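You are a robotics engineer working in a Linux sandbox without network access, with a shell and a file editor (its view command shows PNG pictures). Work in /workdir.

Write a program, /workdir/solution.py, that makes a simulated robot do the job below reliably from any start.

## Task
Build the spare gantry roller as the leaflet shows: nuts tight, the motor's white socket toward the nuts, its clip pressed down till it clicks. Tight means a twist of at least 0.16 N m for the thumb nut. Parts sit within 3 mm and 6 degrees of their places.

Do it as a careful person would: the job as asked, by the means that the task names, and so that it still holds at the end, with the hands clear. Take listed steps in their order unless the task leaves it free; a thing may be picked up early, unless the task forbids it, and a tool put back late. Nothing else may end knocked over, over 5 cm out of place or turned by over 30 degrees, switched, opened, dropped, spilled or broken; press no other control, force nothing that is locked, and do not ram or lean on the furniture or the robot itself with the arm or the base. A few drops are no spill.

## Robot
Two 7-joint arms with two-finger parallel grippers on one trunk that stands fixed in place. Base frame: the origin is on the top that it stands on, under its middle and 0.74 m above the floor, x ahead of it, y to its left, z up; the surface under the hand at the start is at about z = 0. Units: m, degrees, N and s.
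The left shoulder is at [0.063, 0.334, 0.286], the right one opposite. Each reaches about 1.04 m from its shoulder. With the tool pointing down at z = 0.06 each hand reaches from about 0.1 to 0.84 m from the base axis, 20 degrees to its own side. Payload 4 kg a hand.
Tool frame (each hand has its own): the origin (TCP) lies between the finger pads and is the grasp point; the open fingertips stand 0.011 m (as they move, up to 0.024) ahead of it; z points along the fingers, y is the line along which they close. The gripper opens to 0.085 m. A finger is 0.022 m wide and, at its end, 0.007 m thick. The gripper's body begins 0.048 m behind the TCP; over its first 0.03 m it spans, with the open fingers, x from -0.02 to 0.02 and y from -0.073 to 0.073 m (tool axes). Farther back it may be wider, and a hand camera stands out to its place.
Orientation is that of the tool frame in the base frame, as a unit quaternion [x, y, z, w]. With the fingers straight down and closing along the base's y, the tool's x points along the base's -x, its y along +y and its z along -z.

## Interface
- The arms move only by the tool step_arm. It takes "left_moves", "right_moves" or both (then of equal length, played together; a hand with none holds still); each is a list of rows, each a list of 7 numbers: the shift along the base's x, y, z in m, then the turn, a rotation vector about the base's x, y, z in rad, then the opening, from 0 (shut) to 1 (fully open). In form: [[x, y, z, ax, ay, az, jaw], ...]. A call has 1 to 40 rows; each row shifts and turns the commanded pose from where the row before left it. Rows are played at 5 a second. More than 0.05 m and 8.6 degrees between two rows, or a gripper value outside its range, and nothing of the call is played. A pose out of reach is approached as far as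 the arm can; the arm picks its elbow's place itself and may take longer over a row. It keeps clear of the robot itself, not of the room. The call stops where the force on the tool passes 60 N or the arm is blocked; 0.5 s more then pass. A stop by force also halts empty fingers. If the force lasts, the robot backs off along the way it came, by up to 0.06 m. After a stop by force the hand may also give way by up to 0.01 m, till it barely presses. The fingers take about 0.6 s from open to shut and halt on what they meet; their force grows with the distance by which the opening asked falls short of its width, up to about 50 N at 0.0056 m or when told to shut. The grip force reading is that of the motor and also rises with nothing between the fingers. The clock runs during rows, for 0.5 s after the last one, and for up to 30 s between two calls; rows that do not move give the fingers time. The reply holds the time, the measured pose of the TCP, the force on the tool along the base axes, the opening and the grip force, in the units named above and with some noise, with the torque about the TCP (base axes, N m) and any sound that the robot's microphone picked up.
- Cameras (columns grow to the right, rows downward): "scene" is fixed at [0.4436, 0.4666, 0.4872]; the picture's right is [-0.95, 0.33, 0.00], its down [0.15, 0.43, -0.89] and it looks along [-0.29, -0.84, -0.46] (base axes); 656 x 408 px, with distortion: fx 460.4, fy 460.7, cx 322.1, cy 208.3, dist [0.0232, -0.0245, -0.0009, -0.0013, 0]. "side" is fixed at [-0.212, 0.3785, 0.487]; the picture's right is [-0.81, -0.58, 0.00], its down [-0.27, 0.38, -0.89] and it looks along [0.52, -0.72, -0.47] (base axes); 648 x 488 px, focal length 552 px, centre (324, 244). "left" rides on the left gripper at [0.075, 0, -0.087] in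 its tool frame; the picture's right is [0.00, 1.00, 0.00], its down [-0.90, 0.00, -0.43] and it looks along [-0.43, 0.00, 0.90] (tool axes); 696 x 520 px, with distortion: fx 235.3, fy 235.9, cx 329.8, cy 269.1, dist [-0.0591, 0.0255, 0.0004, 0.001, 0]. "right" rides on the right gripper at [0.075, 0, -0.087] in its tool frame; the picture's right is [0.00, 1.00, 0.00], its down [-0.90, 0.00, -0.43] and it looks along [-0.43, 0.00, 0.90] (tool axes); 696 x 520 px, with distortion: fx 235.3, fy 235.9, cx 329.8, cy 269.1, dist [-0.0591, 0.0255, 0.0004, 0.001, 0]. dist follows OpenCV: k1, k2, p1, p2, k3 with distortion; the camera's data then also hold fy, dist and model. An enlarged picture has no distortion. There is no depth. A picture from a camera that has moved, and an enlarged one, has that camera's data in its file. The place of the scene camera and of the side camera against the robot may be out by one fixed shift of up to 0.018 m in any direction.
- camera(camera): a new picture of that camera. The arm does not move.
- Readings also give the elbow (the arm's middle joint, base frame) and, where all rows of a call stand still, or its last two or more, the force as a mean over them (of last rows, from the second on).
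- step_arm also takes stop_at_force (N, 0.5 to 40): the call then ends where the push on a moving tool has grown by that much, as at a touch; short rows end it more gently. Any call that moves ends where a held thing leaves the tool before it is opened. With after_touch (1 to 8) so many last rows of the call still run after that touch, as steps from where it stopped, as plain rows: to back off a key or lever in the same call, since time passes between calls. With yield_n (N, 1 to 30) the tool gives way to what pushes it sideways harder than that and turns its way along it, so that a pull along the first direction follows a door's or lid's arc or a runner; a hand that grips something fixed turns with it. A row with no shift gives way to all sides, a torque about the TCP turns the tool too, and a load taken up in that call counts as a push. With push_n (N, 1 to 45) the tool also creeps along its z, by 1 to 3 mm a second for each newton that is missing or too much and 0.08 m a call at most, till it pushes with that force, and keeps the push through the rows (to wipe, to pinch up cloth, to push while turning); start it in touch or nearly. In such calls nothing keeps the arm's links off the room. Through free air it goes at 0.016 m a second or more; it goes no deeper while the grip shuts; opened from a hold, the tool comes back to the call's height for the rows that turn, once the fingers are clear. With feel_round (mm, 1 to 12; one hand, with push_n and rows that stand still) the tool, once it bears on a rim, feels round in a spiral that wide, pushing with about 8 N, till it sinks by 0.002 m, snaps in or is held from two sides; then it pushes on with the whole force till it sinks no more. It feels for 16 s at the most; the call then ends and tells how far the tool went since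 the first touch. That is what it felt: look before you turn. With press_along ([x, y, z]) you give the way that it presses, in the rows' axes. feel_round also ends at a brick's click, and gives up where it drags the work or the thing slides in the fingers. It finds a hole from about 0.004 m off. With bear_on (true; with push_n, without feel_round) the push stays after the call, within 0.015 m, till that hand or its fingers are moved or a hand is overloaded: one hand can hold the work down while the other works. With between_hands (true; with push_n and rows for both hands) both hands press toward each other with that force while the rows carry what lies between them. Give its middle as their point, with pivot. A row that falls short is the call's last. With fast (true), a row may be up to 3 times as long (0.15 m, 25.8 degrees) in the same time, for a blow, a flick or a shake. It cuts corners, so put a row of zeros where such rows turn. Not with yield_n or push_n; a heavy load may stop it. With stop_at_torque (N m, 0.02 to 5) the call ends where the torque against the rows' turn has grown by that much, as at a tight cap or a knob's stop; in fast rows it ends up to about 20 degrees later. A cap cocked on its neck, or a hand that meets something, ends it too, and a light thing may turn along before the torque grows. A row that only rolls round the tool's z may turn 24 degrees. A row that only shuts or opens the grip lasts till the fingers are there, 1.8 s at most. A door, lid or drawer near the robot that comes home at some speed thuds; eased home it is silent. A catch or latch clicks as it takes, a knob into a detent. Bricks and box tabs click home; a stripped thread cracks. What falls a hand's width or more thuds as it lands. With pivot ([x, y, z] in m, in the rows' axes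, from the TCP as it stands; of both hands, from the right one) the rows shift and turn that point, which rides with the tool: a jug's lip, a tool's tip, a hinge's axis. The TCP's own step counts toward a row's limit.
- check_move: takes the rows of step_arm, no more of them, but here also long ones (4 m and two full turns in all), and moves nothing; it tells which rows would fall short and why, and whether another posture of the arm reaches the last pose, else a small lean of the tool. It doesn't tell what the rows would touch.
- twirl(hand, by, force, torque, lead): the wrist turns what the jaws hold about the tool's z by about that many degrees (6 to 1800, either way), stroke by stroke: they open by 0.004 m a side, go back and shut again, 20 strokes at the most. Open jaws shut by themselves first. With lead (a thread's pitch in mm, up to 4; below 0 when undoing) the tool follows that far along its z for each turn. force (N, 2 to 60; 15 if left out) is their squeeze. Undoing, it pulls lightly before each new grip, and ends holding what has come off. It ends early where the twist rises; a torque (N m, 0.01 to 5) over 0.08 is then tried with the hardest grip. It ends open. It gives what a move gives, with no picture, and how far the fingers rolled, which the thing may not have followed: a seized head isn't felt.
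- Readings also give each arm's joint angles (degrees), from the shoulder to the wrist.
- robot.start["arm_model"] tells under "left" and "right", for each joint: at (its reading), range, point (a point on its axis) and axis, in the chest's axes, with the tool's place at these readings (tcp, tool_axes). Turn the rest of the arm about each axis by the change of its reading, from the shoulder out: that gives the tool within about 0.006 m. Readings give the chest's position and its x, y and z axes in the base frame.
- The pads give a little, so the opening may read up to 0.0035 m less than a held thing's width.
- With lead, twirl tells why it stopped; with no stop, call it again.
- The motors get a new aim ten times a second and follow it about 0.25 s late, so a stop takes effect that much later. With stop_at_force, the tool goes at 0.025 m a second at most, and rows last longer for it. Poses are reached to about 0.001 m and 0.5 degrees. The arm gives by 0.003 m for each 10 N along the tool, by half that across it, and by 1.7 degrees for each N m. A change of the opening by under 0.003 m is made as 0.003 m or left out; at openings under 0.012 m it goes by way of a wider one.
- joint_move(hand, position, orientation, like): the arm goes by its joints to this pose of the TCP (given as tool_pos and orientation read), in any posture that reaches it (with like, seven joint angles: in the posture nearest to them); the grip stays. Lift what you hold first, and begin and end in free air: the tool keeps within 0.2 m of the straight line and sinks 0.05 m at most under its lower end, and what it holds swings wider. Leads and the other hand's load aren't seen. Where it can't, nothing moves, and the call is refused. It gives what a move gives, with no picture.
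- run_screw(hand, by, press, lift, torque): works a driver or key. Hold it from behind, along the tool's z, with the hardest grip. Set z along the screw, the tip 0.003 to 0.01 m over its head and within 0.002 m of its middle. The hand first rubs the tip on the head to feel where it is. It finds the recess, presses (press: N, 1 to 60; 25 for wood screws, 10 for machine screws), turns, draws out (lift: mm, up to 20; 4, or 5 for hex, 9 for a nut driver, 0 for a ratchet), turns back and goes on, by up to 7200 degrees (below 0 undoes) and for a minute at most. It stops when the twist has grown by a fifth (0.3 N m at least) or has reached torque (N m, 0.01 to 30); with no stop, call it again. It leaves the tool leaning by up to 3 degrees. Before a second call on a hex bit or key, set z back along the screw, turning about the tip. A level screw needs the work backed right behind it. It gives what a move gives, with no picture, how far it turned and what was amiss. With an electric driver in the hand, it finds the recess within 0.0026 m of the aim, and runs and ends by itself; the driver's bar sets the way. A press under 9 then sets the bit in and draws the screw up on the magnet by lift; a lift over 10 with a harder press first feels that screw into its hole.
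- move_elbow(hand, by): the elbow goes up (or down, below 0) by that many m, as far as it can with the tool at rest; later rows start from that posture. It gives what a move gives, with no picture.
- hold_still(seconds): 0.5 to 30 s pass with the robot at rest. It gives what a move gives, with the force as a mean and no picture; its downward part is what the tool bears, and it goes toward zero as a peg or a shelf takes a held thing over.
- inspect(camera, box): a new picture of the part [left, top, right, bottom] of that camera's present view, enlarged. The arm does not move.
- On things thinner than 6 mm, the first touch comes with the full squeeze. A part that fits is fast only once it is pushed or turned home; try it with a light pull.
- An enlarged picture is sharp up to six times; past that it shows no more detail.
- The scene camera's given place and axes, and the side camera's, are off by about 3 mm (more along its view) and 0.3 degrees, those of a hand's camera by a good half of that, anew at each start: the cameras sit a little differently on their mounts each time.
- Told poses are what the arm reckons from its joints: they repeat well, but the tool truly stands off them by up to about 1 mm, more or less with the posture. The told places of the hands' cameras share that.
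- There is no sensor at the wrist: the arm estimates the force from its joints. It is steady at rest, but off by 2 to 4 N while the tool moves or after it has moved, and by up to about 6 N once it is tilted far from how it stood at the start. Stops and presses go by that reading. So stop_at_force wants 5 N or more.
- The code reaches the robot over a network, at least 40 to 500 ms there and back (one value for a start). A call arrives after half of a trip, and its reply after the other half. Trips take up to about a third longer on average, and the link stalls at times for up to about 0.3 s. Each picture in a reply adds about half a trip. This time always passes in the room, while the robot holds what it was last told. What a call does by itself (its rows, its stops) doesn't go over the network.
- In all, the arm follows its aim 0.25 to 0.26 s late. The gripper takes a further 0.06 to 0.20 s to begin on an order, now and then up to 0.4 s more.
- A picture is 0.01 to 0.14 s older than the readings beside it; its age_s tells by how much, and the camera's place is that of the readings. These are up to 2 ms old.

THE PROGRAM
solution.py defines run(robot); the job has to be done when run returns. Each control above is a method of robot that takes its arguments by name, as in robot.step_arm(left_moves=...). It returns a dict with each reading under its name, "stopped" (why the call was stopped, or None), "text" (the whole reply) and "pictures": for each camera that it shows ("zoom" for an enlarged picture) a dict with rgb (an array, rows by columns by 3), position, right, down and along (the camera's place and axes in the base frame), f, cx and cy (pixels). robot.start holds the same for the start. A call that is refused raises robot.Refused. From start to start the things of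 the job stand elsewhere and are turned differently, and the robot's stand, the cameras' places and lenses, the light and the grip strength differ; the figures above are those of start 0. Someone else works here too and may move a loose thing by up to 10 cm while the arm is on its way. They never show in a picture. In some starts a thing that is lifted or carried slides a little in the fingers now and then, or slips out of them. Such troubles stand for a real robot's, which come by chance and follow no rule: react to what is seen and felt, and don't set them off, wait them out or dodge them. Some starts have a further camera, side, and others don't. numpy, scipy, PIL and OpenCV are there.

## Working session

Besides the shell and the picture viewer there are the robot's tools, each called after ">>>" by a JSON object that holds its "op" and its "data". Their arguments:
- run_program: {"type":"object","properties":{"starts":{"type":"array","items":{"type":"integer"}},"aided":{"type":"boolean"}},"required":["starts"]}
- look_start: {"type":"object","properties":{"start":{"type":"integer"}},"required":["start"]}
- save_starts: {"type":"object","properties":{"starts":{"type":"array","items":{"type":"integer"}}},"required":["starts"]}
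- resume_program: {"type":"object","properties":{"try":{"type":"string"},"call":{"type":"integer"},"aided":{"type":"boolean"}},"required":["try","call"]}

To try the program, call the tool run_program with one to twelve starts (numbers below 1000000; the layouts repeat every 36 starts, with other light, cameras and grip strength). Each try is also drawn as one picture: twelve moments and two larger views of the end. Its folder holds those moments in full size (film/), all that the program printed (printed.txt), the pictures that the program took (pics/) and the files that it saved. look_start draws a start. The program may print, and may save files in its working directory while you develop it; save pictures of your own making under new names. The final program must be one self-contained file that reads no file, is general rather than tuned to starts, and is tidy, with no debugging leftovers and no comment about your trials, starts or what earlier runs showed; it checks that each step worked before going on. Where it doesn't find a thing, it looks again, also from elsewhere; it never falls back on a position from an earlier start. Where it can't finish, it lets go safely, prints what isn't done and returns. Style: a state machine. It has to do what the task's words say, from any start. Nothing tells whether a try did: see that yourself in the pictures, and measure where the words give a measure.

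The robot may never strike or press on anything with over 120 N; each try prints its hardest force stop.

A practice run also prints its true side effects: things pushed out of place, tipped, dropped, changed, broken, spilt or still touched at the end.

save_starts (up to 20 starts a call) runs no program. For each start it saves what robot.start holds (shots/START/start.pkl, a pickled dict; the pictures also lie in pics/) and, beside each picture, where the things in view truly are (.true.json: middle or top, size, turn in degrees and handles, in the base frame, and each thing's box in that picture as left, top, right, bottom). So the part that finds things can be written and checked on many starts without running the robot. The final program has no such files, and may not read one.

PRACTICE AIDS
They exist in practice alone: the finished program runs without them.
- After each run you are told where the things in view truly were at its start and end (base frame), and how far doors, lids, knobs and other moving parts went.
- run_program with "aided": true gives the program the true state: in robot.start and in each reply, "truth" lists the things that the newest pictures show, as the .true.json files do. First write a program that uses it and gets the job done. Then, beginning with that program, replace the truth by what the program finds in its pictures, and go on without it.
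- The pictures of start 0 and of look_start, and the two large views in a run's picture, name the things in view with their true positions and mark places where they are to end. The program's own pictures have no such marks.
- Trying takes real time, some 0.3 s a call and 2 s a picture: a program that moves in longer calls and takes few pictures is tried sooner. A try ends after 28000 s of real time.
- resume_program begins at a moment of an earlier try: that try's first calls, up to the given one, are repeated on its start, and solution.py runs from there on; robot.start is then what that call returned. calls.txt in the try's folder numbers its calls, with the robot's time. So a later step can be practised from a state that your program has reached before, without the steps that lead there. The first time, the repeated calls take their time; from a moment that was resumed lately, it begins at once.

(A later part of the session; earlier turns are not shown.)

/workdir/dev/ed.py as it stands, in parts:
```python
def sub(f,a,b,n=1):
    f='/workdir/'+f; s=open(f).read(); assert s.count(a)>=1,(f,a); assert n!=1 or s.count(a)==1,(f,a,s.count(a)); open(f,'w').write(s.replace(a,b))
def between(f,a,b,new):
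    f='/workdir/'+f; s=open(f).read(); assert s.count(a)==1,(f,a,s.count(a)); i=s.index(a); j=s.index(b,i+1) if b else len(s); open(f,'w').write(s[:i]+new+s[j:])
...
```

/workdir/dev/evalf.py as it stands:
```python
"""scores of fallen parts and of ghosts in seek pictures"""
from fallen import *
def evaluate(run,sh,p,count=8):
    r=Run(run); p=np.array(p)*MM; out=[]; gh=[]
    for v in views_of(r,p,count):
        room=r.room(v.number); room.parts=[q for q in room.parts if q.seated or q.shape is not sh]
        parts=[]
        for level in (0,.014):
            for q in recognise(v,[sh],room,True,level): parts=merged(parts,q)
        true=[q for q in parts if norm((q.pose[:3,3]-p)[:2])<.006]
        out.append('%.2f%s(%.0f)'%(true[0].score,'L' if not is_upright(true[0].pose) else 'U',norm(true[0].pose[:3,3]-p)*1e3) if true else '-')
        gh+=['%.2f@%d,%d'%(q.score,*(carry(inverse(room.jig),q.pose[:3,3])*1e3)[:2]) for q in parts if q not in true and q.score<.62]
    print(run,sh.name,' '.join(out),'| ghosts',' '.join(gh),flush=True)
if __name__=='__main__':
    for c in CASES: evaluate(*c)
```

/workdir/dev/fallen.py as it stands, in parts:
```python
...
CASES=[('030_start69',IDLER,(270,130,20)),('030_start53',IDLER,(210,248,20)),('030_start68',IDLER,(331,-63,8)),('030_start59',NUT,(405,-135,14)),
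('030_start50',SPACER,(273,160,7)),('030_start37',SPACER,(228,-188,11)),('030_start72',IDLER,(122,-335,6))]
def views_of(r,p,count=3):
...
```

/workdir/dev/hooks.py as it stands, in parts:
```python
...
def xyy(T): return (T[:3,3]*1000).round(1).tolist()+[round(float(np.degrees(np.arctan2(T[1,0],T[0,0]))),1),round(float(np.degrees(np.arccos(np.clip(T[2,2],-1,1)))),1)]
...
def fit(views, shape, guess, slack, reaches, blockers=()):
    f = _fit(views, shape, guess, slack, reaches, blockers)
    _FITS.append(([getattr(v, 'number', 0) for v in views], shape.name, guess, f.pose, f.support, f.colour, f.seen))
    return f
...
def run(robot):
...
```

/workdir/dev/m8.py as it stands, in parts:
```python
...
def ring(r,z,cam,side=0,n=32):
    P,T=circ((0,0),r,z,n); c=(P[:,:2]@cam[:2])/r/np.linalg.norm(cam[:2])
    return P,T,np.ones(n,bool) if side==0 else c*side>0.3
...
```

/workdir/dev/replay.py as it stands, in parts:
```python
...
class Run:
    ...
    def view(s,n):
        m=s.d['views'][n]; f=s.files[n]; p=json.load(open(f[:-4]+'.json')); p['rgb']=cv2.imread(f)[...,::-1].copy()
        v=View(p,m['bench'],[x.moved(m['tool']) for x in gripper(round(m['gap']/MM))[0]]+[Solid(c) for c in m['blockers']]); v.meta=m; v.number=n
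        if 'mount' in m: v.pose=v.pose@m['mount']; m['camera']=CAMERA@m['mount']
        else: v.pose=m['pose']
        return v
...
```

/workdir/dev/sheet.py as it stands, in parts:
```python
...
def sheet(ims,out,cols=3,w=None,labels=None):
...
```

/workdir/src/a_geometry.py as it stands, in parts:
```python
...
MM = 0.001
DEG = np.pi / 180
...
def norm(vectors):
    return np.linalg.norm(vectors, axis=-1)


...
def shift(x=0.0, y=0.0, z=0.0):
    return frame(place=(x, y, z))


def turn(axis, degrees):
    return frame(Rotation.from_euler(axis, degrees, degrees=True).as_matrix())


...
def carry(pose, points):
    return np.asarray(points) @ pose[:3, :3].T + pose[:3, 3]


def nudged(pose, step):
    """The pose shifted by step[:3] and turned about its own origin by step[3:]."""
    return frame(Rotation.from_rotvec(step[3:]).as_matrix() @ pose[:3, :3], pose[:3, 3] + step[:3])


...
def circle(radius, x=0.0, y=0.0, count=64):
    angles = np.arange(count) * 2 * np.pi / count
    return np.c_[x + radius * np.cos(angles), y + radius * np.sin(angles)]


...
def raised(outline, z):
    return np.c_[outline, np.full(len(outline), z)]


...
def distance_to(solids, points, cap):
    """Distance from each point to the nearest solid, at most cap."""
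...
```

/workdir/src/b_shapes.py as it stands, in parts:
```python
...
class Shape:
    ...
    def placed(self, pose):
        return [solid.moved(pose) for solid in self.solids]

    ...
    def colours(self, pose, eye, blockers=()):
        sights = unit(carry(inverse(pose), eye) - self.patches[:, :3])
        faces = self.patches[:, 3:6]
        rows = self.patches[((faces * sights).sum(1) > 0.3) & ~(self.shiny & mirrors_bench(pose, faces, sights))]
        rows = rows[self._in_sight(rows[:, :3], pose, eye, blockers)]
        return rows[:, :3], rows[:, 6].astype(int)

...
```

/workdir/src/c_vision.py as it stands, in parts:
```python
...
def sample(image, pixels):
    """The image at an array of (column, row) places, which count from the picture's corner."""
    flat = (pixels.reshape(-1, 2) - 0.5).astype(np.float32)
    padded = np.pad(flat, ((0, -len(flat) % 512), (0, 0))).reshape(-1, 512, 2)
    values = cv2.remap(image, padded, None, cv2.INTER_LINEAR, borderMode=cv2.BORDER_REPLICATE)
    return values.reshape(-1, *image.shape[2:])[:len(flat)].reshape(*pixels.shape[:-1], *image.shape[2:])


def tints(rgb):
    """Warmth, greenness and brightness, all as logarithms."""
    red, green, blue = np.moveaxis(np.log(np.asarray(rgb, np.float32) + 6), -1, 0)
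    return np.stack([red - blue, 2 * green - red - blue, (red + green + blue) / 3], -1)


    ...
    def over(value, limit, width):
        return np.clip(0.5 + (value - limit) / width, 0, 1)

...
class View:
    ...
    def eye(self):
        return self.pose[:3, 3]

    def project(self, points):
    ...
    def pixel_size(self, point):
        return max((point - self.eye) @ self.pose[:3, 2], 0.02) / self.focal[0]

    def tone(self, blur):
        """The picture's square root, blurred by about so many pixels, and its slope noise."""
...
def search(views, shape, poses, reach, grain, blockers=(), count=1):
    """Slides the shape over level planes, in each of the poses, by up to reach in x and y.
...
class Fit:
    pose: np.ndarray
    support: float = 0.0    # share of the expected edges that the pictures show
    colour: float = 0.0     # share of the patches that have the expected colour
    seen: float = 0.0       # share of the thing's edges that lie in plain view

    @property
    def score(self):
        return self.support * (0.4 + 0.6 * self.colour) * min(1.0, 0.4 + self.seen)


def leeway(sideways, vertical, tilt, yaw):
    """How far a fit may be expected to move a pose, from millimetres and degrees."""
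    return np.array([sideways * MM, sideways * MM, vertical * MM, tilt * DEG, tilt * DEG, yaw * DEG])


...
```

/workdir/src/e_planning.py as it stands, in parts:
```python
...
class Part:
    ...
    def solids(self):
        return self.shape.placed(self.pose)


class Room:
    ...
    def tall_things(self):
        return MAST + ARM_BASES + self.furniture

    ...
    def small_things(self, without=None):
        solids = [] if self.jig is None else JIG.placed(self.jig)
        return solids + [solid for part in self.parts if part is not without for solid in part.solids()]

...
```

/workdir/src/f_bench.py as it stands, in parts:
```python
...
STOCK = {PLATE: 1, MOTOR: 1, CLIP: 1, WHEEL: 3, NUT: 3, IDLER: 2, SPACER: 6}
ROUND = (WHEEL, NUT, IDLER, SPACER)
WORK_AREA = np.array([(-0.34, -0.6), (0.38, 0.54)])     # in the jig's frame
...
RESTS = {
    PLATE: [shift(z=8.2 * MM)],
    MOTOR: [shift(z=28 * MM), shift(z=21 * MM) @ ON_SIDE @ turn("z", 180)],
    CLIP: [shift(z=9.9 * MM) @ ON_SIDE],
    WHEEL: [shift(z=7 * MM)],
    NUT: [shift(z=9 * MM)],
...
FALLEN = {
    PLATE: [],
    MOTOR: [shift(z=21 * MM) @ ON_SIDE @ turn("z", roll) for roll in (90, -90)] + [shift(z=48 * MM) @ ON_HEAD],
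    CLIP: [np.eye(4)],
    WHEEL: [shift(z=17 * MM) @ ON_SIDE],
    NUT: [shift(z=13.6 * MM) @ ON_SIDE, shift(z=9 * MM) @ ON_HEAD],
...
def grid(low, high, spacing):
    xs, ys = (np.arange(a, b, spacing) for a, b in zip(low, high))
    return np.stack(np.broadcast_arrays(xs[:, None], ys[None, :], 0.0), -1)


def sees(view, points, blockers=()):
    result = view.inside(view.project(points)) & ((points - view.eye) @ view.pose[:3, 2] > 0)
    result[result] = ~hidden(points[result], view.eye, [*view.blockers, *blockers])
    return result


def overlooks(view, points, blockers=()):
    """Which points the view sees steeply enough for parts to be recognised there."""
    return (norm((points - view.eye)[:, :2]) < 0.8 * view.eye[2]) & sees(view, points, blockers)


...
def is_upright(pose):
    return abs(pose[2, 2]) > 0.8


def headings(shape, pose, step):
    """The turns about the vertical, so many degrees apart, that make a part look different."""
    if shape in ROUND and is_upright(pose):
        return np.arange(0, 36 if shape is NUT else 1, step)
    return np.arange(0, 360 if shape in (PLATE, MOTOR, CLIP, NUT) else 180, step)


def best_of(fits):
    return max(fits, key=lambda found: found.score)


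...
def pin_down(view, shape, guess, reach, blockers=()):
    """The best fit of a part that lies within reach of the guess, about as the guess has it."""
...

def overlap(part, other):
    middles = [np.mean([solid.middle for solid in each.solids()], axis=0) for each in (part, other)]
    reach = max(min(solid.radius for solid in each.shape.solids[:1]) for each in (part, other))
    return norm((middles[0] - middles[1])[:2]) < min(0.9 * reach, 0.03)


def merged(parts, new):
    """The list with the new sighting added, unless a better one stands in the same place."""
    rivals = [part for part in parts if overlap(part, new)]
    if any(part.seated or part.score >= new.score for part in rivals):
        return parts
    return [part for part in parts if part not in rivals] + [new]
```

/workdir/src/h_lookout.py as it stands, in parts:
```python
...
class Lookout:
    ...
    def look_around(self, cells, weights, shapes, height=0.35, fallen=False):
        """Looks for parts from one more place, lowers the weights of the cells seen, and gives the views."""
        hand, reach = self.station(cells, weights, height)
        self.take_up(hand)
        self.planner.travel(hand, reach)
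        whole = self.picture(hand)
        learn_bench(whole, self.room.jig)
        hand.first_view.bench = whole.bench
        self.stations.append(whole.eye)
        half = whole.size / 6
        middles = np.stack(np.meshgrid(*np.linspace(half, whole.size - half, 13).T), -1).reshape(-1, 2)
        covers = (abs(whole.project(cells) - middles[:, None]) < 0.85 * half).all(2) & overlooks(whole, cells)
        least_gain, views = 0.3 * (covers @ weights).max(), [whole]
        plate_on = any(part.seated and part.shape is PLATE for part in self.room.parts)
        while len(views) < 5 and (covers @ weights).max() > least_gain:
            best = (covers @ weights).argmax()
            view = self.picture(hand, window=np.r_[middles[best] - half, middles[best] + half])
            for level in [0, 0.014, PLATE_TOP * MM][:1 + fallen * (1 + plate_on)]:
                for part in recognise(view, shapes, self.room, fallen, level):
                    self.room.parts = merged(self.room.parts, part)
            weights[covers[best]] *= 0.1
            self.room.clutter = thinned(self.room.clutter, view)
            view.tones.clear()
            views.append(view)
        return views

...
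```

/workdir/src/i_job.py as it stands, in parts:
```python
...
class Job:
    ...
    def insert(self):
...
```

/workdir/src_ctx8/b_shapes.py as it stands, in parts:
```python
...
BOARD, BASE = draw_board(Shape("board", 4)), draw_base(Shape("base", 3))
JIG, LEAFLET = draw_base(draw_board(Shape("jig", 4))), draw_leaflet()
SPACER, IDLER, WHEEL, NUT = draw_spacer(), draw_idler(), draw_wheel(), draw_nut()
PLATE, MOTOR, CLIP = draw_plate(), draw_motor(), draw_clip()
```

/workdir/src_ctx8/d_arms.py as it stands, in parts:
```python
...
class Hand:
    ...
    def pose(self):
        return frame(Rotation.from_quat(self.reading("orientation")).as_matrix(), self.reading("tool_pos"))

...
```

View /workdir/view/a.png

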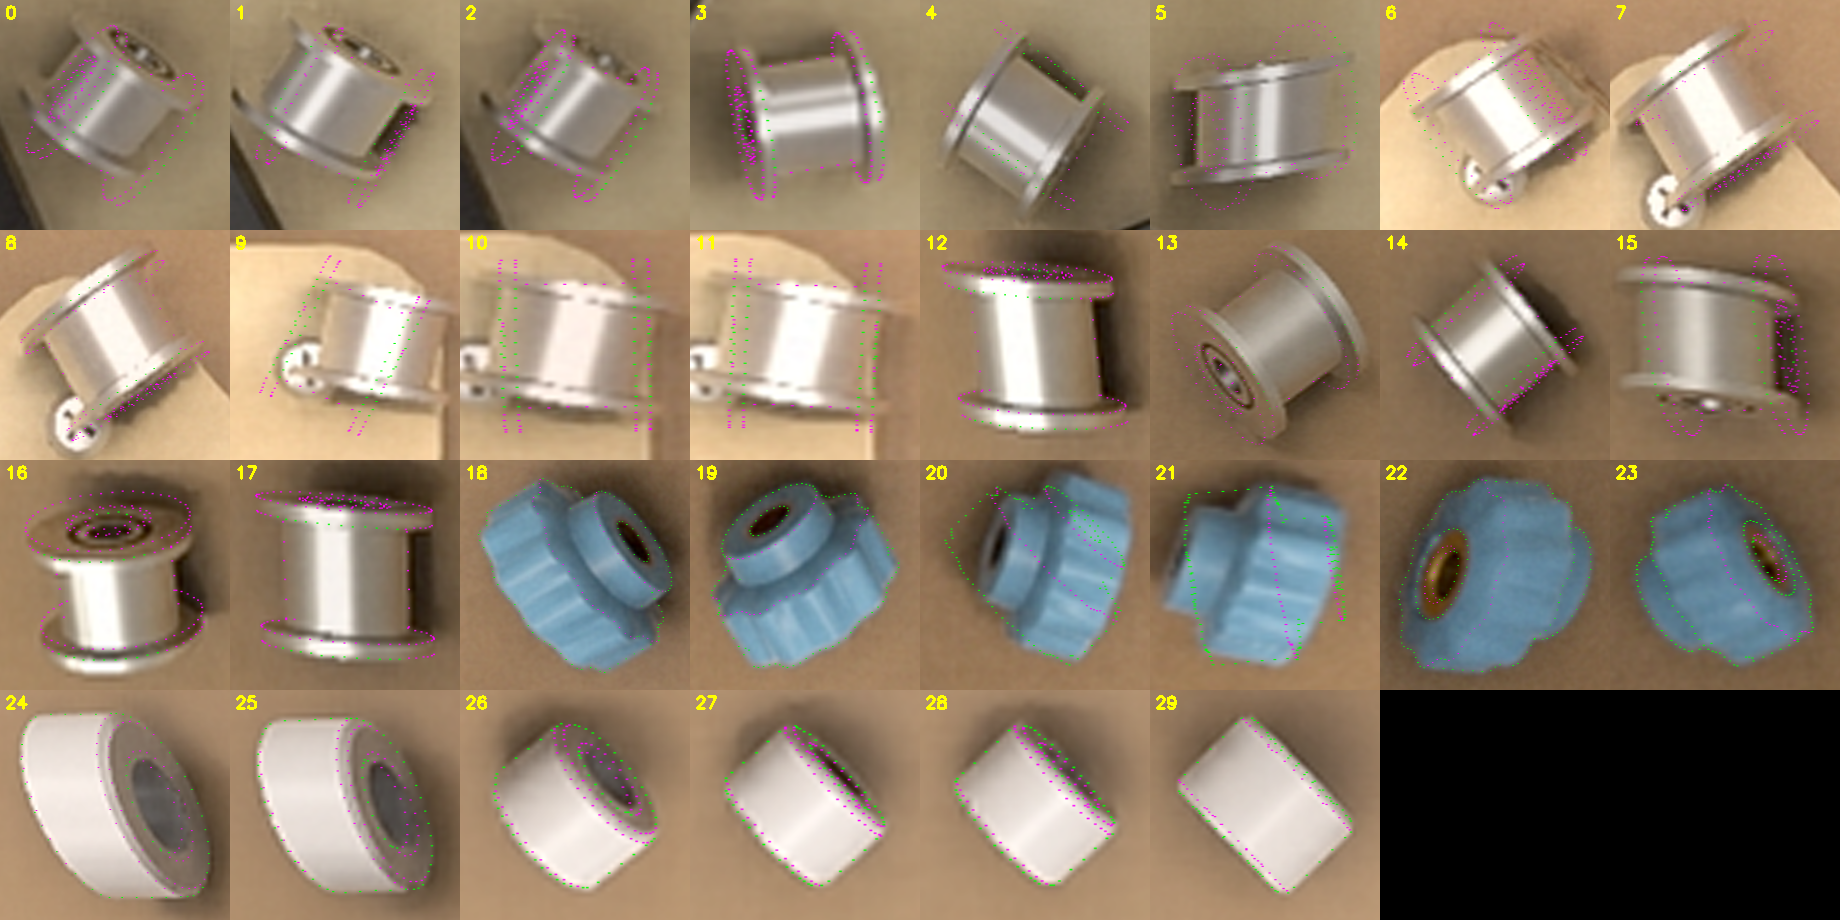

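```bash
cd /workdir; cp -r src src_ctx9; cat > dev/why2.py <<'E'
from fallen import *
def stands_out(view, shape, pose):
    spots = carry(pose, shape.colours(pose, view.eye)[0])
    around = pose[:3, 3] + raised(circle(shape.solids[0].radius + 0.006, count=24), 0)
    inner, outer = (tints(sample(view.tone(1)[0], view.project(points)) ** 2) for points in (spots, around))
    return np.clip(norm((outer[:, None] - inner) * (1, 1, 0.4)).min(1) / 0.12, 0, 1).mean()
def why(run,sh,p,count=6):
    r=Run(run); p=np.array(p)*MM
    for v in views_of(r,p,count):
      room=r.room(v.number); room.parts=[q for q in room.parts if q.seated or q.shape is not sh]
      s='%s #%d'%(run[9:],v.number); t=time.time()
      for level in (0,.014):
        cells = carry(room.jig, grid((-0.09, -0.09), (0.1, 0.1), 0.02) if level else grid(*WORK_AREA, 0.02)).reshape(-1, 3)
        cells = cells[sees(v, cells + (0, 0, level))] + (0, 0, level)
        if not len(cells): continue
        middle, reach = (cells.min(0) + cells.max(0)) / 2, np.ptp(cells[:, :2], axis=0) / 2 + 0.01
        blockers=[s for q in room.parts for s in q.solids()]
        barred = room.tall_things() + room.walls + JIG.placed(room.jig) + blockers
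        rest=FALLEN[sh][0]
        poses = [shift(*middle) @ turn("z", yaw) @ rest for yaw in headings(sh, rest, 12)]
        for i,(sc,T) in enumerate(search([v],sh,poses,reach,MM,blockers,40)):
            true=norm((T[:3,3]-p)[:2])<.007
            so=stands_out(v,sh,T); d=distance_to(barred,T[None,:3,3],.01)[0]
            if sc>.3 and d>0.003 and so>.55:
                f=best_of(pin_down(v,sh,nudged(T,np.r_[0,0,0,0,0,y*DEG]),.004,blockers) for y in headings(sh,rest,20))
                so2=stands_out(v,sh,f.pose)
                if true or f.score>.3:
                    s+=' |%s %d:%.2f o%.2f/%.2f f%.2f'%('T' if true else '',i,sc,so,so2,f.score)
                    ims.append(over(v,[(sh,f.pose)],4,25)); lab.append('%s%.2f o%.2f'%('T' if true else '',f.score,so2))
            elif true and d>0.003: s+=' |t %d:%.2f o%.2f'%(i,sc,so)
      print(s,'%.1fs'%(time.time()-t),flush=True)
ims=[];lab=[]
for c in CASES[:6]: why(*c)
sheet([cv2.resize(i,(150,150)) for i in ims],'/workdir/view/a.png',13,labels=lab)
E
python dev/why2.py
```

```text
69 #40 |T 1:0.61 o1.00/1.00 f0.35 |T 10:0.45 o0.70/1.00 f0.42 | 24:0.35 o0.84/1.00 f0.35 11.8s
69 #43 |T 4:0.60 o0.97/1.00 f0.41 | 11:0.54 o0.71/0.73 f0.30 | 21:0.50 o0.64/0.79 f0.33 |T 33:0.46 o0.75/1.00 f0.40 7.7s
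69 #49 |T 2:0.65 o1.00/1.00 f0.32 |T 33:0.42 o0.82/1.00 f0.29 9.3s
69 #55 | 17:0.61 o1.00/1.00 f0.33 |T 1:0.66 o0.97/1.00 f0.41 | 3:0.60 o0.79/0.75 f0.35 | 13:0.49 o0.57/0.75 f0.35 |T 30:0.42 o0.57/1.00 f0.40 9.4s
69 #72 | 0:0.69 o0.80/0.64 f0.31 | 4:0.63 o0.65/0.68 f0.40 |T 10:0.58 o0.99/1.00 f0.54 | 11:0.57 o0.55/0.64 f0.40 |T 20:0.49 o0.92/1.00 f0.55 5.6s
69 #75 |T 3:0.58 o1.00/1.00 f0.60 | 6:0.46 o0.94/1.00 f0.56 11.3s
53 #52 | 2:0.69 o0.72/0.74 f0.32 | 5:0.64 o1.00/1.00 f0.34 |T 17:0.59 o1.00/1.00 f0.54 | 31:0.47 o0.71/0.95 f0.32 | 37:0.43 o0.79/0.84 f0.42 10.1s
53 #55 |T 2:0.61 o0.99/1.00 f0.51 | 3:0.61 o0.69/0.67 f0.31 | 16:0.48 o0.63/0.59 f0.57 | 19:0.45 o0.80/0.96 f0.36 | 30:0.35 o0.75/0.96 f0.34 | 31:0.34 o0.67/0.53 f0.45 | 37:0.33 o0.71/0.70 f0.36 4.2s
53 #57 | 0:0.74 o0.67/0.64 f0.48 | 2:0.69 o0.66/0.64 f0.48 | 3:0.61 o0.57/0.60 f0.42 |T 4:0.60 o1.00/1.00 f0.39 | 6:0.56 o0.56/0.53 f0.32 | 11:0.51 o0.63/0.62 f0.31 | 21:0.43 o0.58/0.93 f0.38 | 26:0.40 o0.71/0.69 f0.45 |T 34:0.38 o0.60/1.00 f0.49 |T 39:0.36 o0.97/1.00 f0.39 6.8s
53 #60 | 0:0.78 o0.75/0.73 f0.35 | 2:0.73 o0.76/0.72 f0.34 | 3:0.73 o0.76/0.73 f0.34 | 7:0.65 o0.79/0.75 f0.30 |T 17:0.61 o1.00/1.00 f0.47 |T 37:0.44 o0.96/1.00 f0.35 | 39:0.43 o0.75/0.99 f0.38 7.2s
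53 #61 |T 3:0.58 o1.00/1.00 f0.47 | 34:0.42 o0.65/0.99 f0.41 14.5s
53 #62 | 0:0.80 o0.75/0.73 f0.34 | 1:0.75 o0.75/0.74 f0.33 | 2:0.74 o0.76/0.71 f0.32 |T 16:0.57 o1.00/1.00 f0.49 |T 20:0.53 o0.83/1.00 f0.43 | 21:0.52 o0.63/0.62 f0.32 | 25:0.41 o0.60/0.62 f0.31 |T 30:0.34 o0.73/1.00 f0.24 7.5s
68 #81 | 0:0.72 o0.73/0.74 f0.31 | 14:0.54 o0.96/1.00 f0.31 4.0s
68 #85 5.3s
68 #89 | 34:0.39 o0.95/1.00 f0.45 5.5s
68 #94 | 1:0.61 o0.77/0.80 f0.31 | 6:0.51 o0.80/0.80 f0.31 2.3s
68 #101 | 8:0.53 o0.63/0.59 f0.38 3.4s
68 #105 | 1:0.68 o0.83/0.82 f0.31 | 2:0.66 o0.83/0.84 f0.30 5.6s
59 #322 |T 0:0.63 o0.72/1.00 f0.55 |T 3:0.36 o0.95/1.00 f0.22 2.2s
59 #326 |T 0:0.53 o0.65/1.00 f0.54 |t 10:0.23 o0.56 0.9s
59 #332 |T 0:0.51 o1.00/1.00 f0.55 2.8s
59 #347 |T 0:0.50 o1.00/1.00 f0.48 3.2s
59 #361 |T 0:0.60 o0.59/1.00 f0.41 |t 3:0.31 o0.35 1.0s
59 #385 |T 0:0.63 o0.96/1.00 f0.35 1.1s
50 #449 | 0:0.71 o1.00/1.00 f0.55 |T 1:0.55 o1.00/1.00 f0.42 | 6:0.47 o0.75/1.00 f0.42 |T 20:0.41 o1.00/1.00 f0.43 | 0:0.59 o1.00/1.00 f0.47 | 28:0.37 o0.75/1.00 f0.43 5.7s
50 #454 |T 0:0.50 o1.00/1.00 f0.37 | 3:0.43 o0.57/0.51 f0.42 | 6:0.42 o0.58/0.51 f0.44 | 8:0.42 o0.77/0.65 f0.43 | 22:0.41 o0.56/0.51 f0.44 | 32:0.40 o0.60/0.49 f0.44 6.8s
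50 #491 |T 0:0.78 o1.00/1.00 f0.33 |T 2:0.47 o1.00/1.00 f0.33 |T 9:0.35 o0.99/1.00 f0.36 |t 24:0.28 o0.34 2.1s
50 #494 |T 0:0.75 o1.00/1.00 f0.51 |T 1:0.48 o1.00/1.00 f0.51 | 3:0.41 o0.67/0.86 f0.40 | 5:0.40 o0.72/0.77 f0.40 | 6:0.40 o0.74/0.84 f0.38 | 7:0.39 o0.74/0.84 f0.37 | 8:0.39 o0.68/0.84 f0.48 | 9:0.39 o0.70/0.77 f0.40 | 10:0.39 o0.69/0.88 f0.49 | 11:0.38 o0.73/0.85 f0.33 | 13:0.38 o0.69/0.74 f0.35 | 14:0.38 o0.74/0.81 f0.39 | 15:0.37 o0.70/0.68 f0.32 | 20:0.37 o0.70/0.77 f0.34 5.9s
50 #495 |T 0:0.78 o0.77/1.00 f0.49 | 1:0.58 o0.65/0.63 f0.58 | 3:0.54 o0.68/0.75 f0.38 | 4:0.53 o0.69/0.74 f0.32 | 5:0.53 o0.66/0.75 f0.55 | 6:0.53 o0.61/0.64 f0.57 | 7:0.53 o0.58/0.56 f0.56 | 12:0.52 o0.65/0.59 f0.57 | 15:0.52 o0.85/0.83 f0.62 | 17:0.52 o0.55/0.48 f0.56 | 22:0.51 o0.74/0.64 f0.58 | 23:0.51 o0.59/0.48 f0.59 | 24:0.51 o0.67/0.59 f0.58 | 27:0.51 o0.61/0.49 f0.59 | 28:0.51 o0.62/0.65 f0.60 | 33:0.51 o0.85/0.83 f0.59 3.3s
50 #498 |T 0:0.75 o1.00/1.00 f0.65 7.7s
37 #105 |T 0:0.76 o1.00/1.00 f0.58 | 2:0.69 o0.76/0.77 f0.34 | 3:0.68 o0.87/0.85 f0.32 | 8:0.65 o0.59/0.59 f0.40 | 10:0.62 o0.58/0.52 f0.36 | 11:0.62 o0.60/0.55 f0.40 | 14:0.60 o0.57/0.55 f0.42 | 18:0.58 o0.67/0.67 f0.40 | 21:0.57 o0.55/0.51 f0.33 | 26:0.55 o0.57/0.63 f0.35 | 27:0.55 o0.73/0.71 f0.38 | 30:0.51 o0.58/0.56 f0.35 | 31:0.51 o0.58/0.61 f0.35 |T 32:0.49 o1.00/1.00 f0.58 | 33:0.49 o0.60/0.57 f0.36 | 35:0.49 o0.71/0.72 f0.32 | 38:0.47 o0.61/0.58 f0.36 7.5s
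37 #108 |T 0:0.79 o1.00/1.00 f0.60 | 1:0.66 o0.84/0.85 f0.33 |t 17:0.46 o0.48 | 18:0.46 o0.71/0.70 f0.32 | 22:0.46 o0.87/0.86 f0.33 |T 28:0.45 o0.81/1.00 f0.61 | 0:0.75 o0.62/0.62 f0.31 | 1:0.70 o0.87/0.86 f0.37 | 2:0.67 o0.79/0.68 f0.38 | 4:0.66 o0.65/0.64 f0.32 | 5:0.64 o0.83/0.85 f0.37 | 6:0.63 o0.65/0.70 f0.41 | 7:0.63 o0.67/0.59 f0.35 | 8:0.62 o0.67/0.66 f0.35 | 9:0.62 o0.63/0.62 f0.36 | 10:0.59 o0.77/0.77 f0.35 | 23:0.49 o0.69/0.61 f0.31 | 34:0.44 o0.69/0.67 f0.31 5.5s
37 #110 |T 2:0.54 o1.00/1.00 f0.60 | 12:0.47 o0.67/1.00 f0.37 | 0:0.78 o0.67/0.68 f0.31 | 1:0.70 o0.91/0.83 f0.40 | 2:0.68 o0.72/0.66 f0.36 | 3:0.67 o0.65/0.65 f0.31 | 4:0.66 o0.66/0.74 f0.31 | 5:0.64 o0.84/0.86 f0.38 | 6:0.63 o0.97/0.98 f0.33 | 11:0.60 o0.73/0.69 f0.32 | 13:0.58 o0.79/0.87 f0.44 | 15:0.55 o0.56/0.55 f0.45 | 16:0.49 o0.80/0.98 f0.32 | 37:0.40 o0.58/0.55 f0.45 5.4s
37 #156 |t 0:0.40 o0.52 | 1:0.38 o0.96/0.96 f0.37 | 3:0.37 o0.90/0.95 f0.47 | 4:0.37 o0.58/0.96 f0.44 | 5:0.35 o0.94/0.96 f0.46 | 6:0.35 o0.56/0.97 f0.33 | 9:0.34 o0.91/0.91 f0.40 |T 11:0.34 o0.84/0.98 f0.51 | 21:0.33 o0.86/0.95 f0.34 | 0:0.71 o0.97/0.96 f0.36 | 1:0.71 o0.97/0.96 f0.61 | 2:0.70 o0.96/0.93 f0.58 | 3:0.68 o0.91/0.93 f0.58 | 4:0.63 o0.95/0.96 f0.57 | 5:0.62 o0.96/0.92 f0.48 | 6:0.47 o0.96/0.96 f0.63 | 8:0.44 o0.96/0.93 f0.59 | 11:0.43 o0.55/0.93 f0.58 | 12:0.42 o0.97/0.96 f0.63 | 14:0.40 o0.82/0.97 f0.34 | 17:0.39 o0.86/0.93 f0.46 | 18:0.38 o0.91/0.97 f0.34 | 21:0.37 o0.79/0.94 f0.58 | 23:0.36 o0.99/0.96 f0.57 | 25:0.35 o0.84/0.92 f0.47 | 29:0.33 o0.84/0.96 f0.58 | 31:0.33 o0.89/0.90 f0.58 | 37:0.31 o0.57/0.96 f0.35 8.0s
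37 #189 |T 0:0.83 o1.00/1.00 f0.66 |t 25:0.51 o0.44 |T 39:0.45 o0.96/1.00 f0.41 7.7s
37 #192 |T 0:0.82 o1.00/1.00 f0.63 | 1:0.78 o0.84/0.82 f0.49 | 2:0.76 o0.68/0.77 f0.46 | 3:0.76 o0.68/0.71 f0.41 | 4:0.75 o0.72/0.68 f0.43 | 5:0.75 o0.63/0.66 f0.43 | 6:0.75 o0.76/0.75 f0.43 | 7:0.74 o0.69/0.63 f0.41 | 8:0.67 o0.71/0.78 f0.38 | 9:0.66 o0.57/0.61 f0.33 | 11:0.63 o0.55/0.56 f0.33 | 12:0.62 o0.56/0.57 f0.31 | 13:0.61 o0.73/0.74 f0.33 | 14:0.60 o0.73/0.73 f0.32 | 20:0.56 o0.67/0.75 f0.43 |t 23:0.51 o0.44 | 28:0.47 o0.79/0.82 f0.51 |T 30:0.45 o0.65/1.00 f0.63 | 33:0.44 o0.61/0.62 f0.47 | 39:0.43 o0.67/0.71 f0.41 4.2s
```

View /workdir/view/a.png

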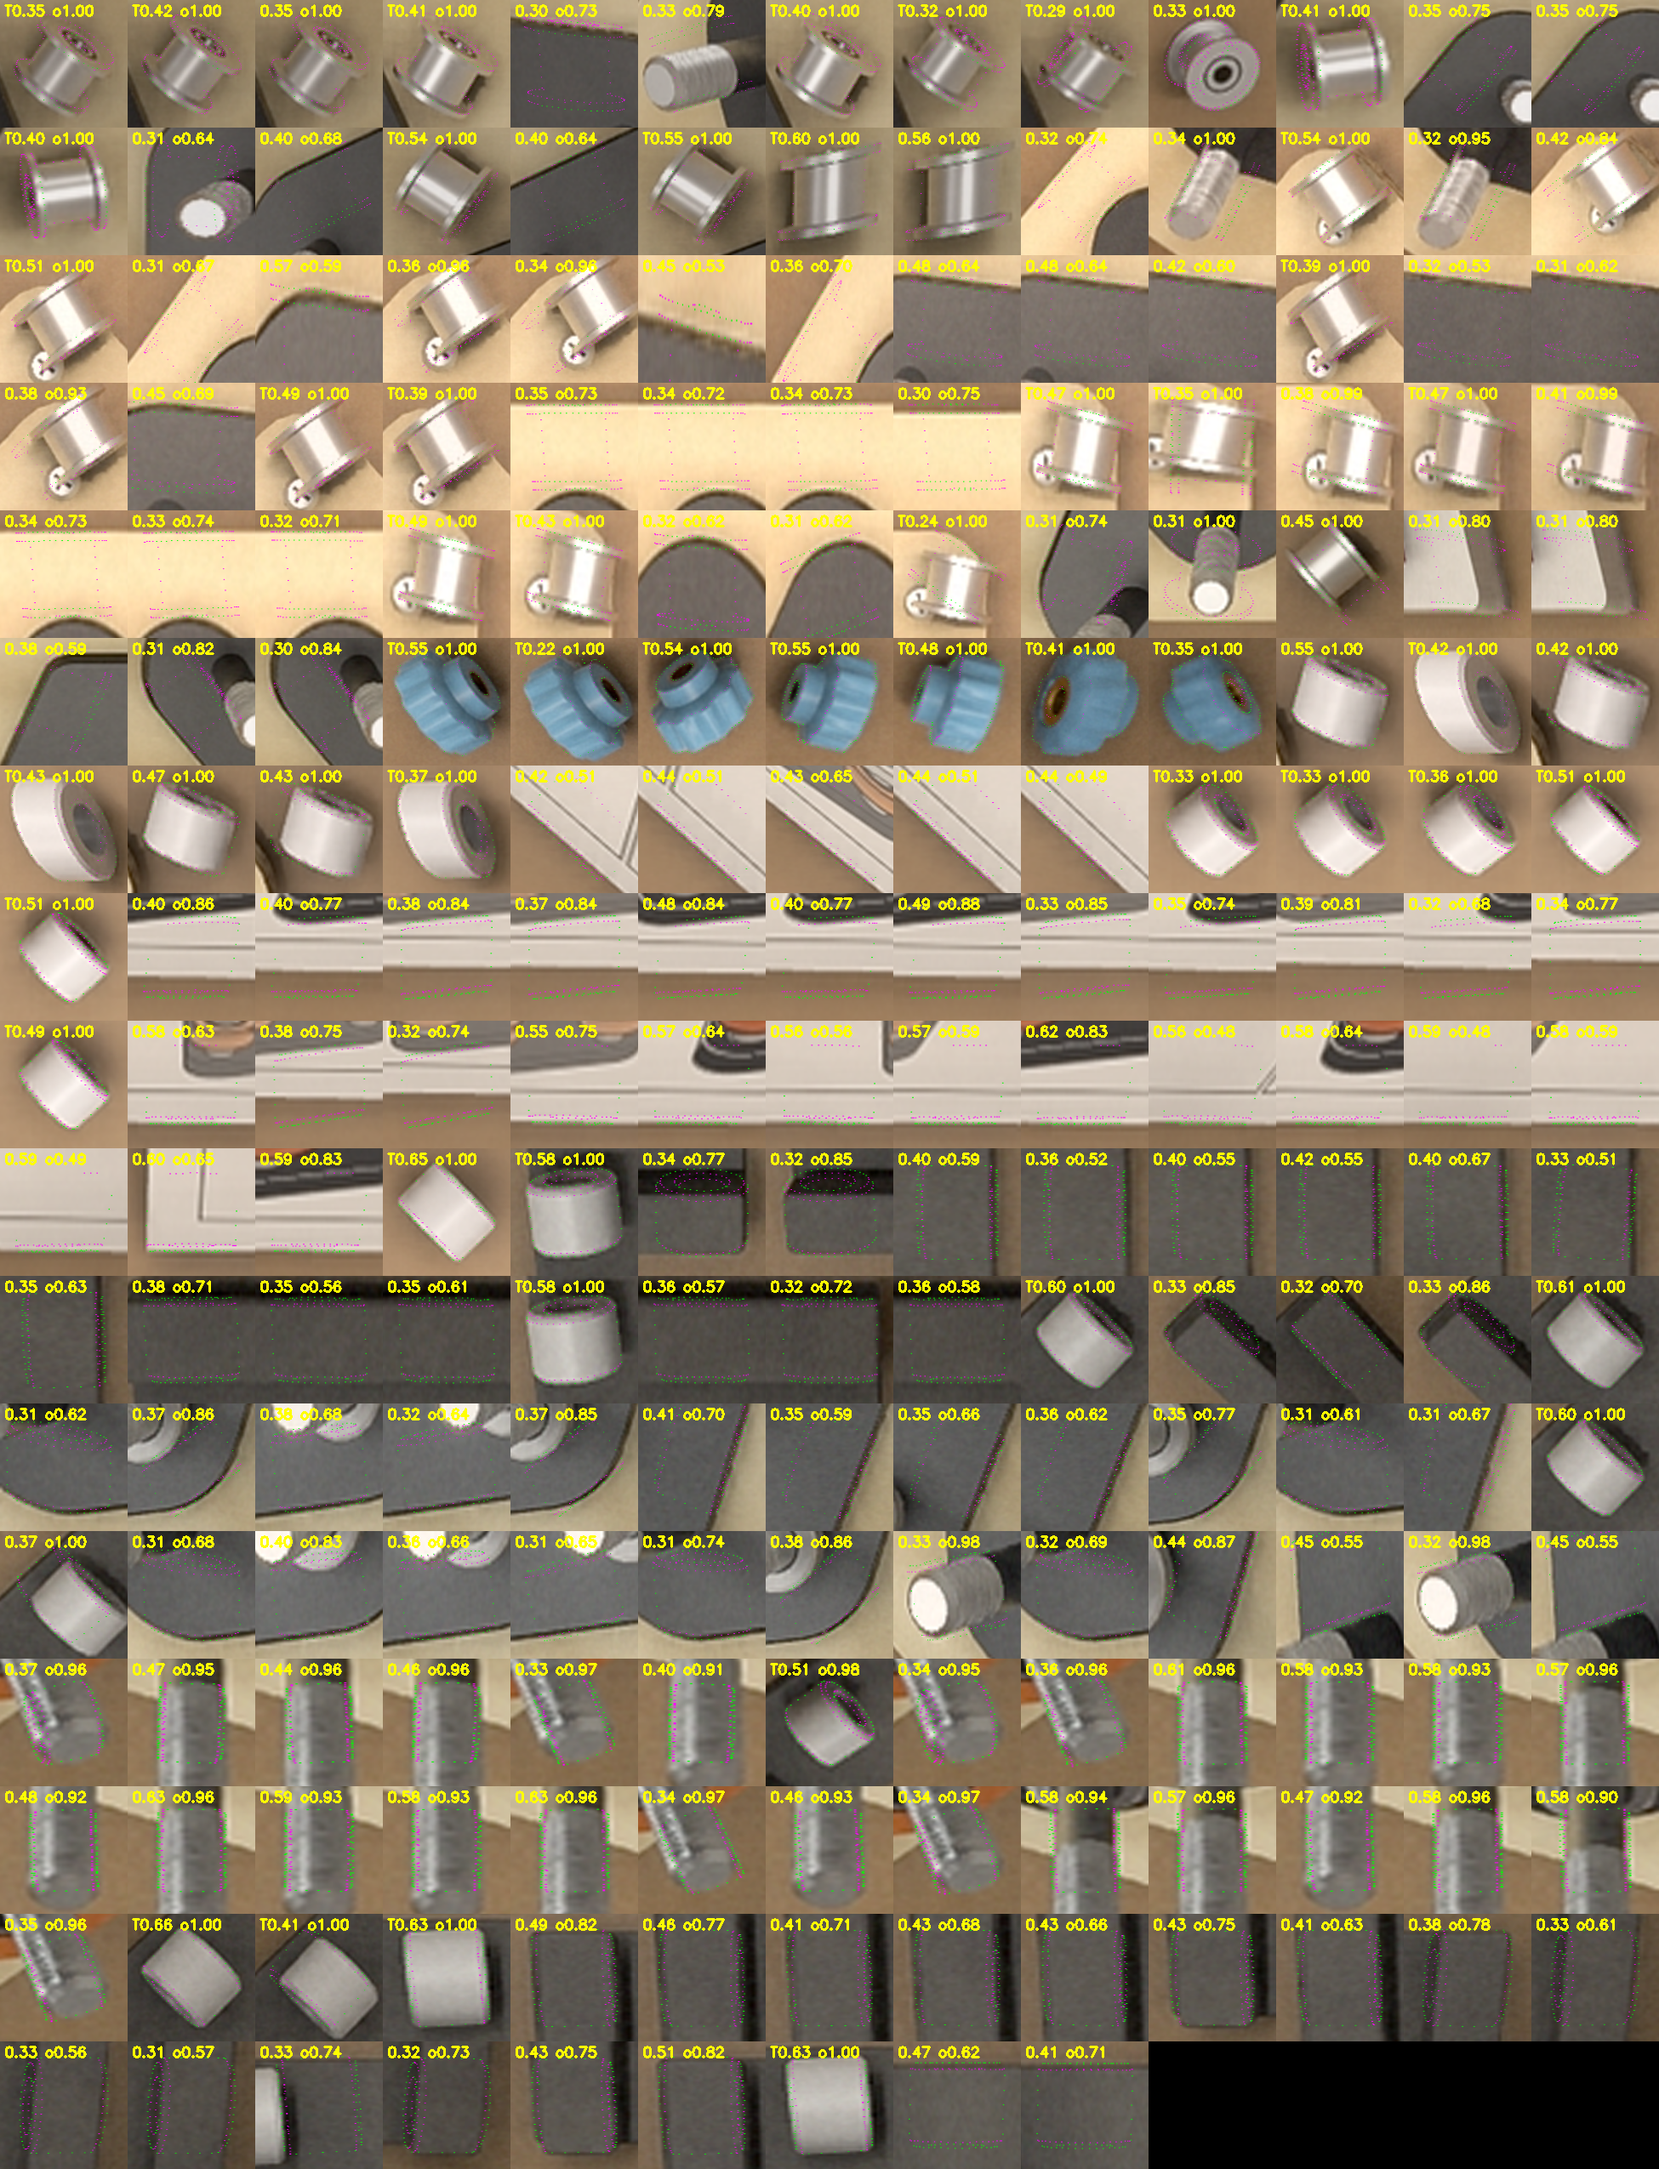

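```bash
cd /workdir; cat > /tmp/t.py <<'E'
import sys; sys.path.insert(0,'/workdir/dev')
from fallen import *
r=Run('030_start68'); p=np.array((331,-63,8))*MM
for v in views_of(r,p,3):
    room=r.room(v.number)
    print(v.number,[(q.shape.name,xyy(q.pose)) for q in room.parts if norm(q.pose[:3,3]-p)<.04], distance_to(room.tall_things()+room.walls,p[None],.03), distance_to(JIG.placed(room.jig),p[None],.03))
E
python /tmp/t.py; dev/sum.sh 030_start68 | cut -c1-220 | head -20
```

```text
81 [('spacer', [338.1, -62.5, 5.0, -0.1, 0.1])] [0.03] [0.03]
85 [('spacer', [338.1, -62.5, 5.0, -0.1, 0.1])] [0.03] [0.03]
89 [('spacer', [338.1, -62.5, 5.0, -0.1, 0.1])] [0.03] [0.03]
--- /workdir/runs/030_start68
#27 idler/r/p0/c14 
#34 t87.5 r134 TROUBLE in pick : the fingers did not get the idler
#34 t87.5 r134 == seek
#38 idler/r/p0/c10 
#46 t107.6 r155 heard: thud T[-0.33, -0.1, 0.06]
#47 t109.0 r156 DROP idler  [335.4, -94.6, 105.6, 163.1, 17.1]
#48 t110.4 r157 == seek
#53 idler/r/p0/c12 (feel) #67 idler/r/p-45/c29 
#76 t165.4 r212 DROP idler over [308.9, -188.7, 103.0, -89.9, 5.1]
#77 t166.8 r213 == seek
#94 idler/r/p-25/c78 ASIDE (locate idler [360.3, -216.9, 18.9, -1.6, 90.1] [ 0.7  5.6 -3.2  0.   0.2  0.3] sup0.37 col0.50 seen1.00) 
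#97 t196.0 r254 TROUBLE in approach : the idler is not where it was
#97 t196.0 r254 == seek
#128 idler/r/p0/c70 ASIDE 
#131 t238.4 r318 TROUBLE in approach : the idler is not where it was
#131 t238.4 r318 == seek
#163 t275.5 r372 TROUBLE in seek : a idler is not to be seen
#163 t275.5 r372 == seek
#184 idler/r/p25/c78 ASIDE (locate idler [360.1, -216.5, 18.7, 179.6, 90.8] [ 0.6 -2.6 -3.9 -0.  -0.3  0.1] sup0.53 col0.50 seen0.94) 
```

```bash
cd /workdir; cat dev/ed.py dev/cp.py; cat > /tmp/e.py <<'E'
import sys; sys.path.insert(0,'/workdir/dev')
from ed import *
sub(C,'''    seen: float = 0.0       # share of the thing's edges that lie in plain view
''','''    seen: float = 0.0       # share of the thing's edges that lie in plain view
    bonus: float = 0.0
''')
sub(C,"* min(1.0, 0.4 + self.seen)","* min(1.0, 0.4 + self.seen) + self.bonus")
between(F,"def headings(shape, pose, step):","def overlap(part, other):",'''def has_tipped(shape, pose):
    return shape in ROUND and not is_upright(pose)


def headings(shape, pose, step):
    """The turns about the vertical, so many degrees apart, that make a part look different."""
    if shape in ROUND and is_upright(pose):
        return np.arange(0, 36 if shape is NUT else 1, step)
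    return np.arange(0, 360 if shape in (PLATE, MOTOR, CLIP, NUT) else 180, step)


def best_of(fits):
    return max(fits, key=lambda found: found.score)


def stands_out(view, shape, pose):
    """The share of the ground round a ring that differs from it in colour."""
    spots = carry(pose, np.vstack([shape.colours(pose, view.eye)[0], (0, 0, 0)]))
    around = pose[:3, 3] + raised(circle(shape.solids[0].radius + 0.006, count=24), 0)
    own, ground = (tints(sample(view.tone(1)[0], view.project(points)) ** 2) for points in (spots, around))
    return np.clip(norm((ground - np.median(own, axis=0)) * (1, 1, 0.4)) / 0.12, 0, 1).mean()


def rated(view, shape, found):
    """A ring on its side shows few edges, which any straight edge mimics; so its surroundings count too."""
    if has_tipped(shape, found.pose):
        found.bonus = (1.2 * stands_out(view, shape, found.pose) - 1) * found.colour
    return found


def loose_fit(view, shape, pose, blockers, lifts, leans):
    """The best fit from starts at other heights along the line of sight, and at other leans."""
    sight = (pose[:3, 3] - view.eye) / (pose[2, 3] - view.eye[2])
    starts = [nudged(pose, np.r_[lift * MM * sight, lean * DEG, 0]) for lift in lifts for lean in leans]
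    reaches = np.array([2, 1.3, 0.8, 0.5]) * shape.pitch
    best = best_of(fit([view], shape, start, leeway(8, 8, 8, 8), reaches, blockers) for start in starts)
    return rated(view, shape, fit([view], shape, best.pose, leeway(5, 5, 5, 5), (1.5, 1, 0.7), blockers))


def pin_down(view, shape, guess, reach, blockers=()):
    """The best fit of a part that lies within reach of the guess, about as the guess has it."""
    grain = max(shape.pitch * MM / 3, view.pixel_size(guess[:3, 3]))

    def fit_among(yaws):
        poses = [nudged(guess, np.array([0, 0, 0, 0, 0, yaw * DEG])) for yaw in yaws]
        pose = search([view], shape, poses, reach, grain, blockers)[0][1]
        if shape is PLATE:
            return loose_fit(view, shape, pose, blockers, (0, 11), np.vstack([(0, 0), circle(10, count=5)]))
        reaches = np.array([2, 1.2, 0.7]) * grain / MM
        return rated(view, shape, fit([view], shape, pose, leeway(3, 1.5, 0.6, 6), reaches, blockers))

    if has_tipped(shape, guess):
        return best_of(fit_among(yaw + np.array([-6, 0, 6])) for yaw in headings(shape, guess, 18))
    if shape in ROUND:
        return fit_among(headings(shape, guess, 6))
    quarters = (0, 90, 180, 270) if shape is MOTOR and is_upright(guess) else (0,)
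    return fit_among([quarter + yaw for quarter in quarters for yaw in (-6, -3, 0, 3, 6)])


def is_gone(view, part, room):
    """Whether the view plainly shows a loose ring's place without the ring."""
    if part.seated or part.shape not in ROUND or not overlooks(view, part.pose[None, :3, 3])[0]:
        return False
    found = pin_down(view, part.shape, part.pose, 0.004, room.small_things(part))
    return found.seen > 0.9 and found.score < 0.35


def recognise(view, shapes, room, fallen=False, level=0.0):
    """The parts of these shapes that the view shows lying loose: on the bench, or at a level on the jig."""
    cells = carry(room.jig, grid((-0.09, -0.09), (0.1, 0.1), 0.02) if level else grid(*WORK_AREA, 0.02)).reshape(-1, 3)
    cells = cells[sees(view, cells + (0, 0, level))] + (0, 0, level)
    if not len(cells):
        return []
    middle, reach = (cells.min(0) + cells.max(0)) / 2, np.ptp(cells[:, :2], axis=0) / 2 + 0.01
    blockers = [solid for part in room.parts if part.seated or part.shape not in shapes for solid in part.solids()]
    blockers += BASE.placed(room.jig)[1:]
    barred = room.tall_things() + room.walls + JIG.placed(room.jig) + blockers
    parts = []
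    for shape in shapes:
        for rest in RESTS[shape] + FALLEN[shape] * fallen:
            poses = [shift(*middle) @ turn("z", yaw) @ rest for yaw in headings(shape, rest, 12)]
            grain, tipped = (1 if shape in ROUND else 2) * MM, has_tipped(shape, rest)
            likely = [pose for score, pose in search([view], shape, poses, reach, grain, blockers, 30 if tipped else STOCK[shape] + 2)
                      if score > 0.3 and distance_to(barred, pose[None, :3, 3], 0.01)[0] > 0.004 * tipped
                      and (not tipped or stands_out(view, shape, pose) > 0.75)]
            for pose in likely[:STOCK[shape] + 2]:
                found = pin_down(view, shape, pose, 4 * grain, blockers)
                part = Part(shape, found.pose, found.score)
                part.score -= 0.15 * sum(ghost.shape is shape and overlap(ghost, part) for ghost in room.ghosts)
                if part.score > 0.4:
                    parts = merged(parts, part)
        if shape not in (IDLER, SPACER):
            blockers = blockers + [solid for part in parts if part.shape is shape for solid in part.solids()]
    return parts


''')
sub(H,'''            for level in [0,''','''            self.room.parts = [part for part in self.room.parts if not (fallen and is_gone(view, part, self.room))]
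            for level in [0,''')
sub('dev/evalf.py',"        parts=[]\n","        parts=[]; n=len(room.parts); room.parts=[q for q in room.parts if not is_gone(v,q,room)]; gh+=['gone']*(n-len(room.parts))\n")
sub('dev/evalf.py',"q.score<.62","(q.score<.62 or has_tipped(sh,q.pose))")
E
python /tmp/e.py && time python dev/evalf.py
```

```text
def sub(f,a,b,n=1):
    f='/workdir/'+f; s=open(f).read(); assert s.count(a)>=1,(f,a); assert n!=1 or s.count(a)==1,(f,a,s.count(a)); open(f,'w').write(s.replace(a,b))
def between(f,a,b,new):
    f='/workdir/'+f; s=open(f).read(); assert s.count(a)==1,(f,a,s.count(a)); i=s.index(a); j=s.index(b,i+1) if b else len(s); open(f,'w').write(s[:i]+new+s[j:])
A,B,C,D,E,F,G,H,I=['src/'+n+'.py' for n in 'a_geometry b_shapes c_vision d_arms e_planning f_bench g_grips h_lookout i_job'.split()]
"""loads a checkpoint offline"""
import sys,glob,types
sys.path.insert(0,'/workdir/dev')
from lib import *
import lib
def load(run,n,state=''):
    src=open('/workdir/dev/hooks.py').read()
    g=lib.__dict__
    exec(src[src.index('def _named'):src.index('def _save')].replace("and v.__module__ == Job.__module__","and v.__module__ == Job.__module__"),g)
    import pickle,io,zlib
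    named=g['_named']()
    robot=types.SimpleNamespace(start={},Refused=Exception)
    class U(pickle.Unpickler):
        def persistent_load(s,k): return {'robot':robot,'none':None,'dict':{}}[k[0]] if len(k)==1 else named[k]
    f=sorted(glob.glob(f'/workdir/runs/{run}*/cp_{n}_{state}*.z'))[0]
    job,state,n=U(io.BytesIO(zlib.decompress(open(f,'rb').read()))).load()
    job.room.__dict__.setdefault('tried',[])
    return job
030_start69 idler 0.56L(3) 0.67L(3) 0.52L(3) 0.68L(4) 0.74L(3) 0.78L(3) 0.80L(3) 0.73L(3) | ghosts 
030_start53 idler - 0.72L(3) 0.70L(3) - 0.68L(3) - 0.68L(3) - | ghosts 
030_start68 idler 0.74L(1) 0.84L(1) 0.87L(2) 0.73L(1) 0.76L(0) 0.76L(1) - - | ghosts gone gone gone gone gone gone gone gone
030_start59 nut 0.71L(0) 0.69L(1) 0.75L(1) 0.68L(1) 0.55L(2) 0.44L(2) 0.51L(3) 0.71L(1) | ghosts 
030_start50 spacer 0.51L(1) 0.45L(1) 0.50L(1) 0.72L(1) 0.68L(1) 0.84L(1) - 0.80L(1) | ghosts 0.74@98,-81
030_start37 spacer 0.79L(3) 0.80L(3) 0.79L(3) 0.68L(6) 0.86L(3) 0.83L(1) 0.83L(1) 0.80L(4) | ghosts 0.46@-7,-50 0.48@-5,-51 0.55@11,-51 0.49@-30,-155 0.47@-30,-155 0.44@-29,-155 0.49@56,-155
030_start72 idler 0.83U(1) 0.84U(0) 0.81U(1) 0.86U(0) 0.76U(1) 0.87U(0) 0.81U(1) 0.75U(1) | ghosts 
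real	1m44.341s
user	2m6.906s
sys	0m1.402s
```

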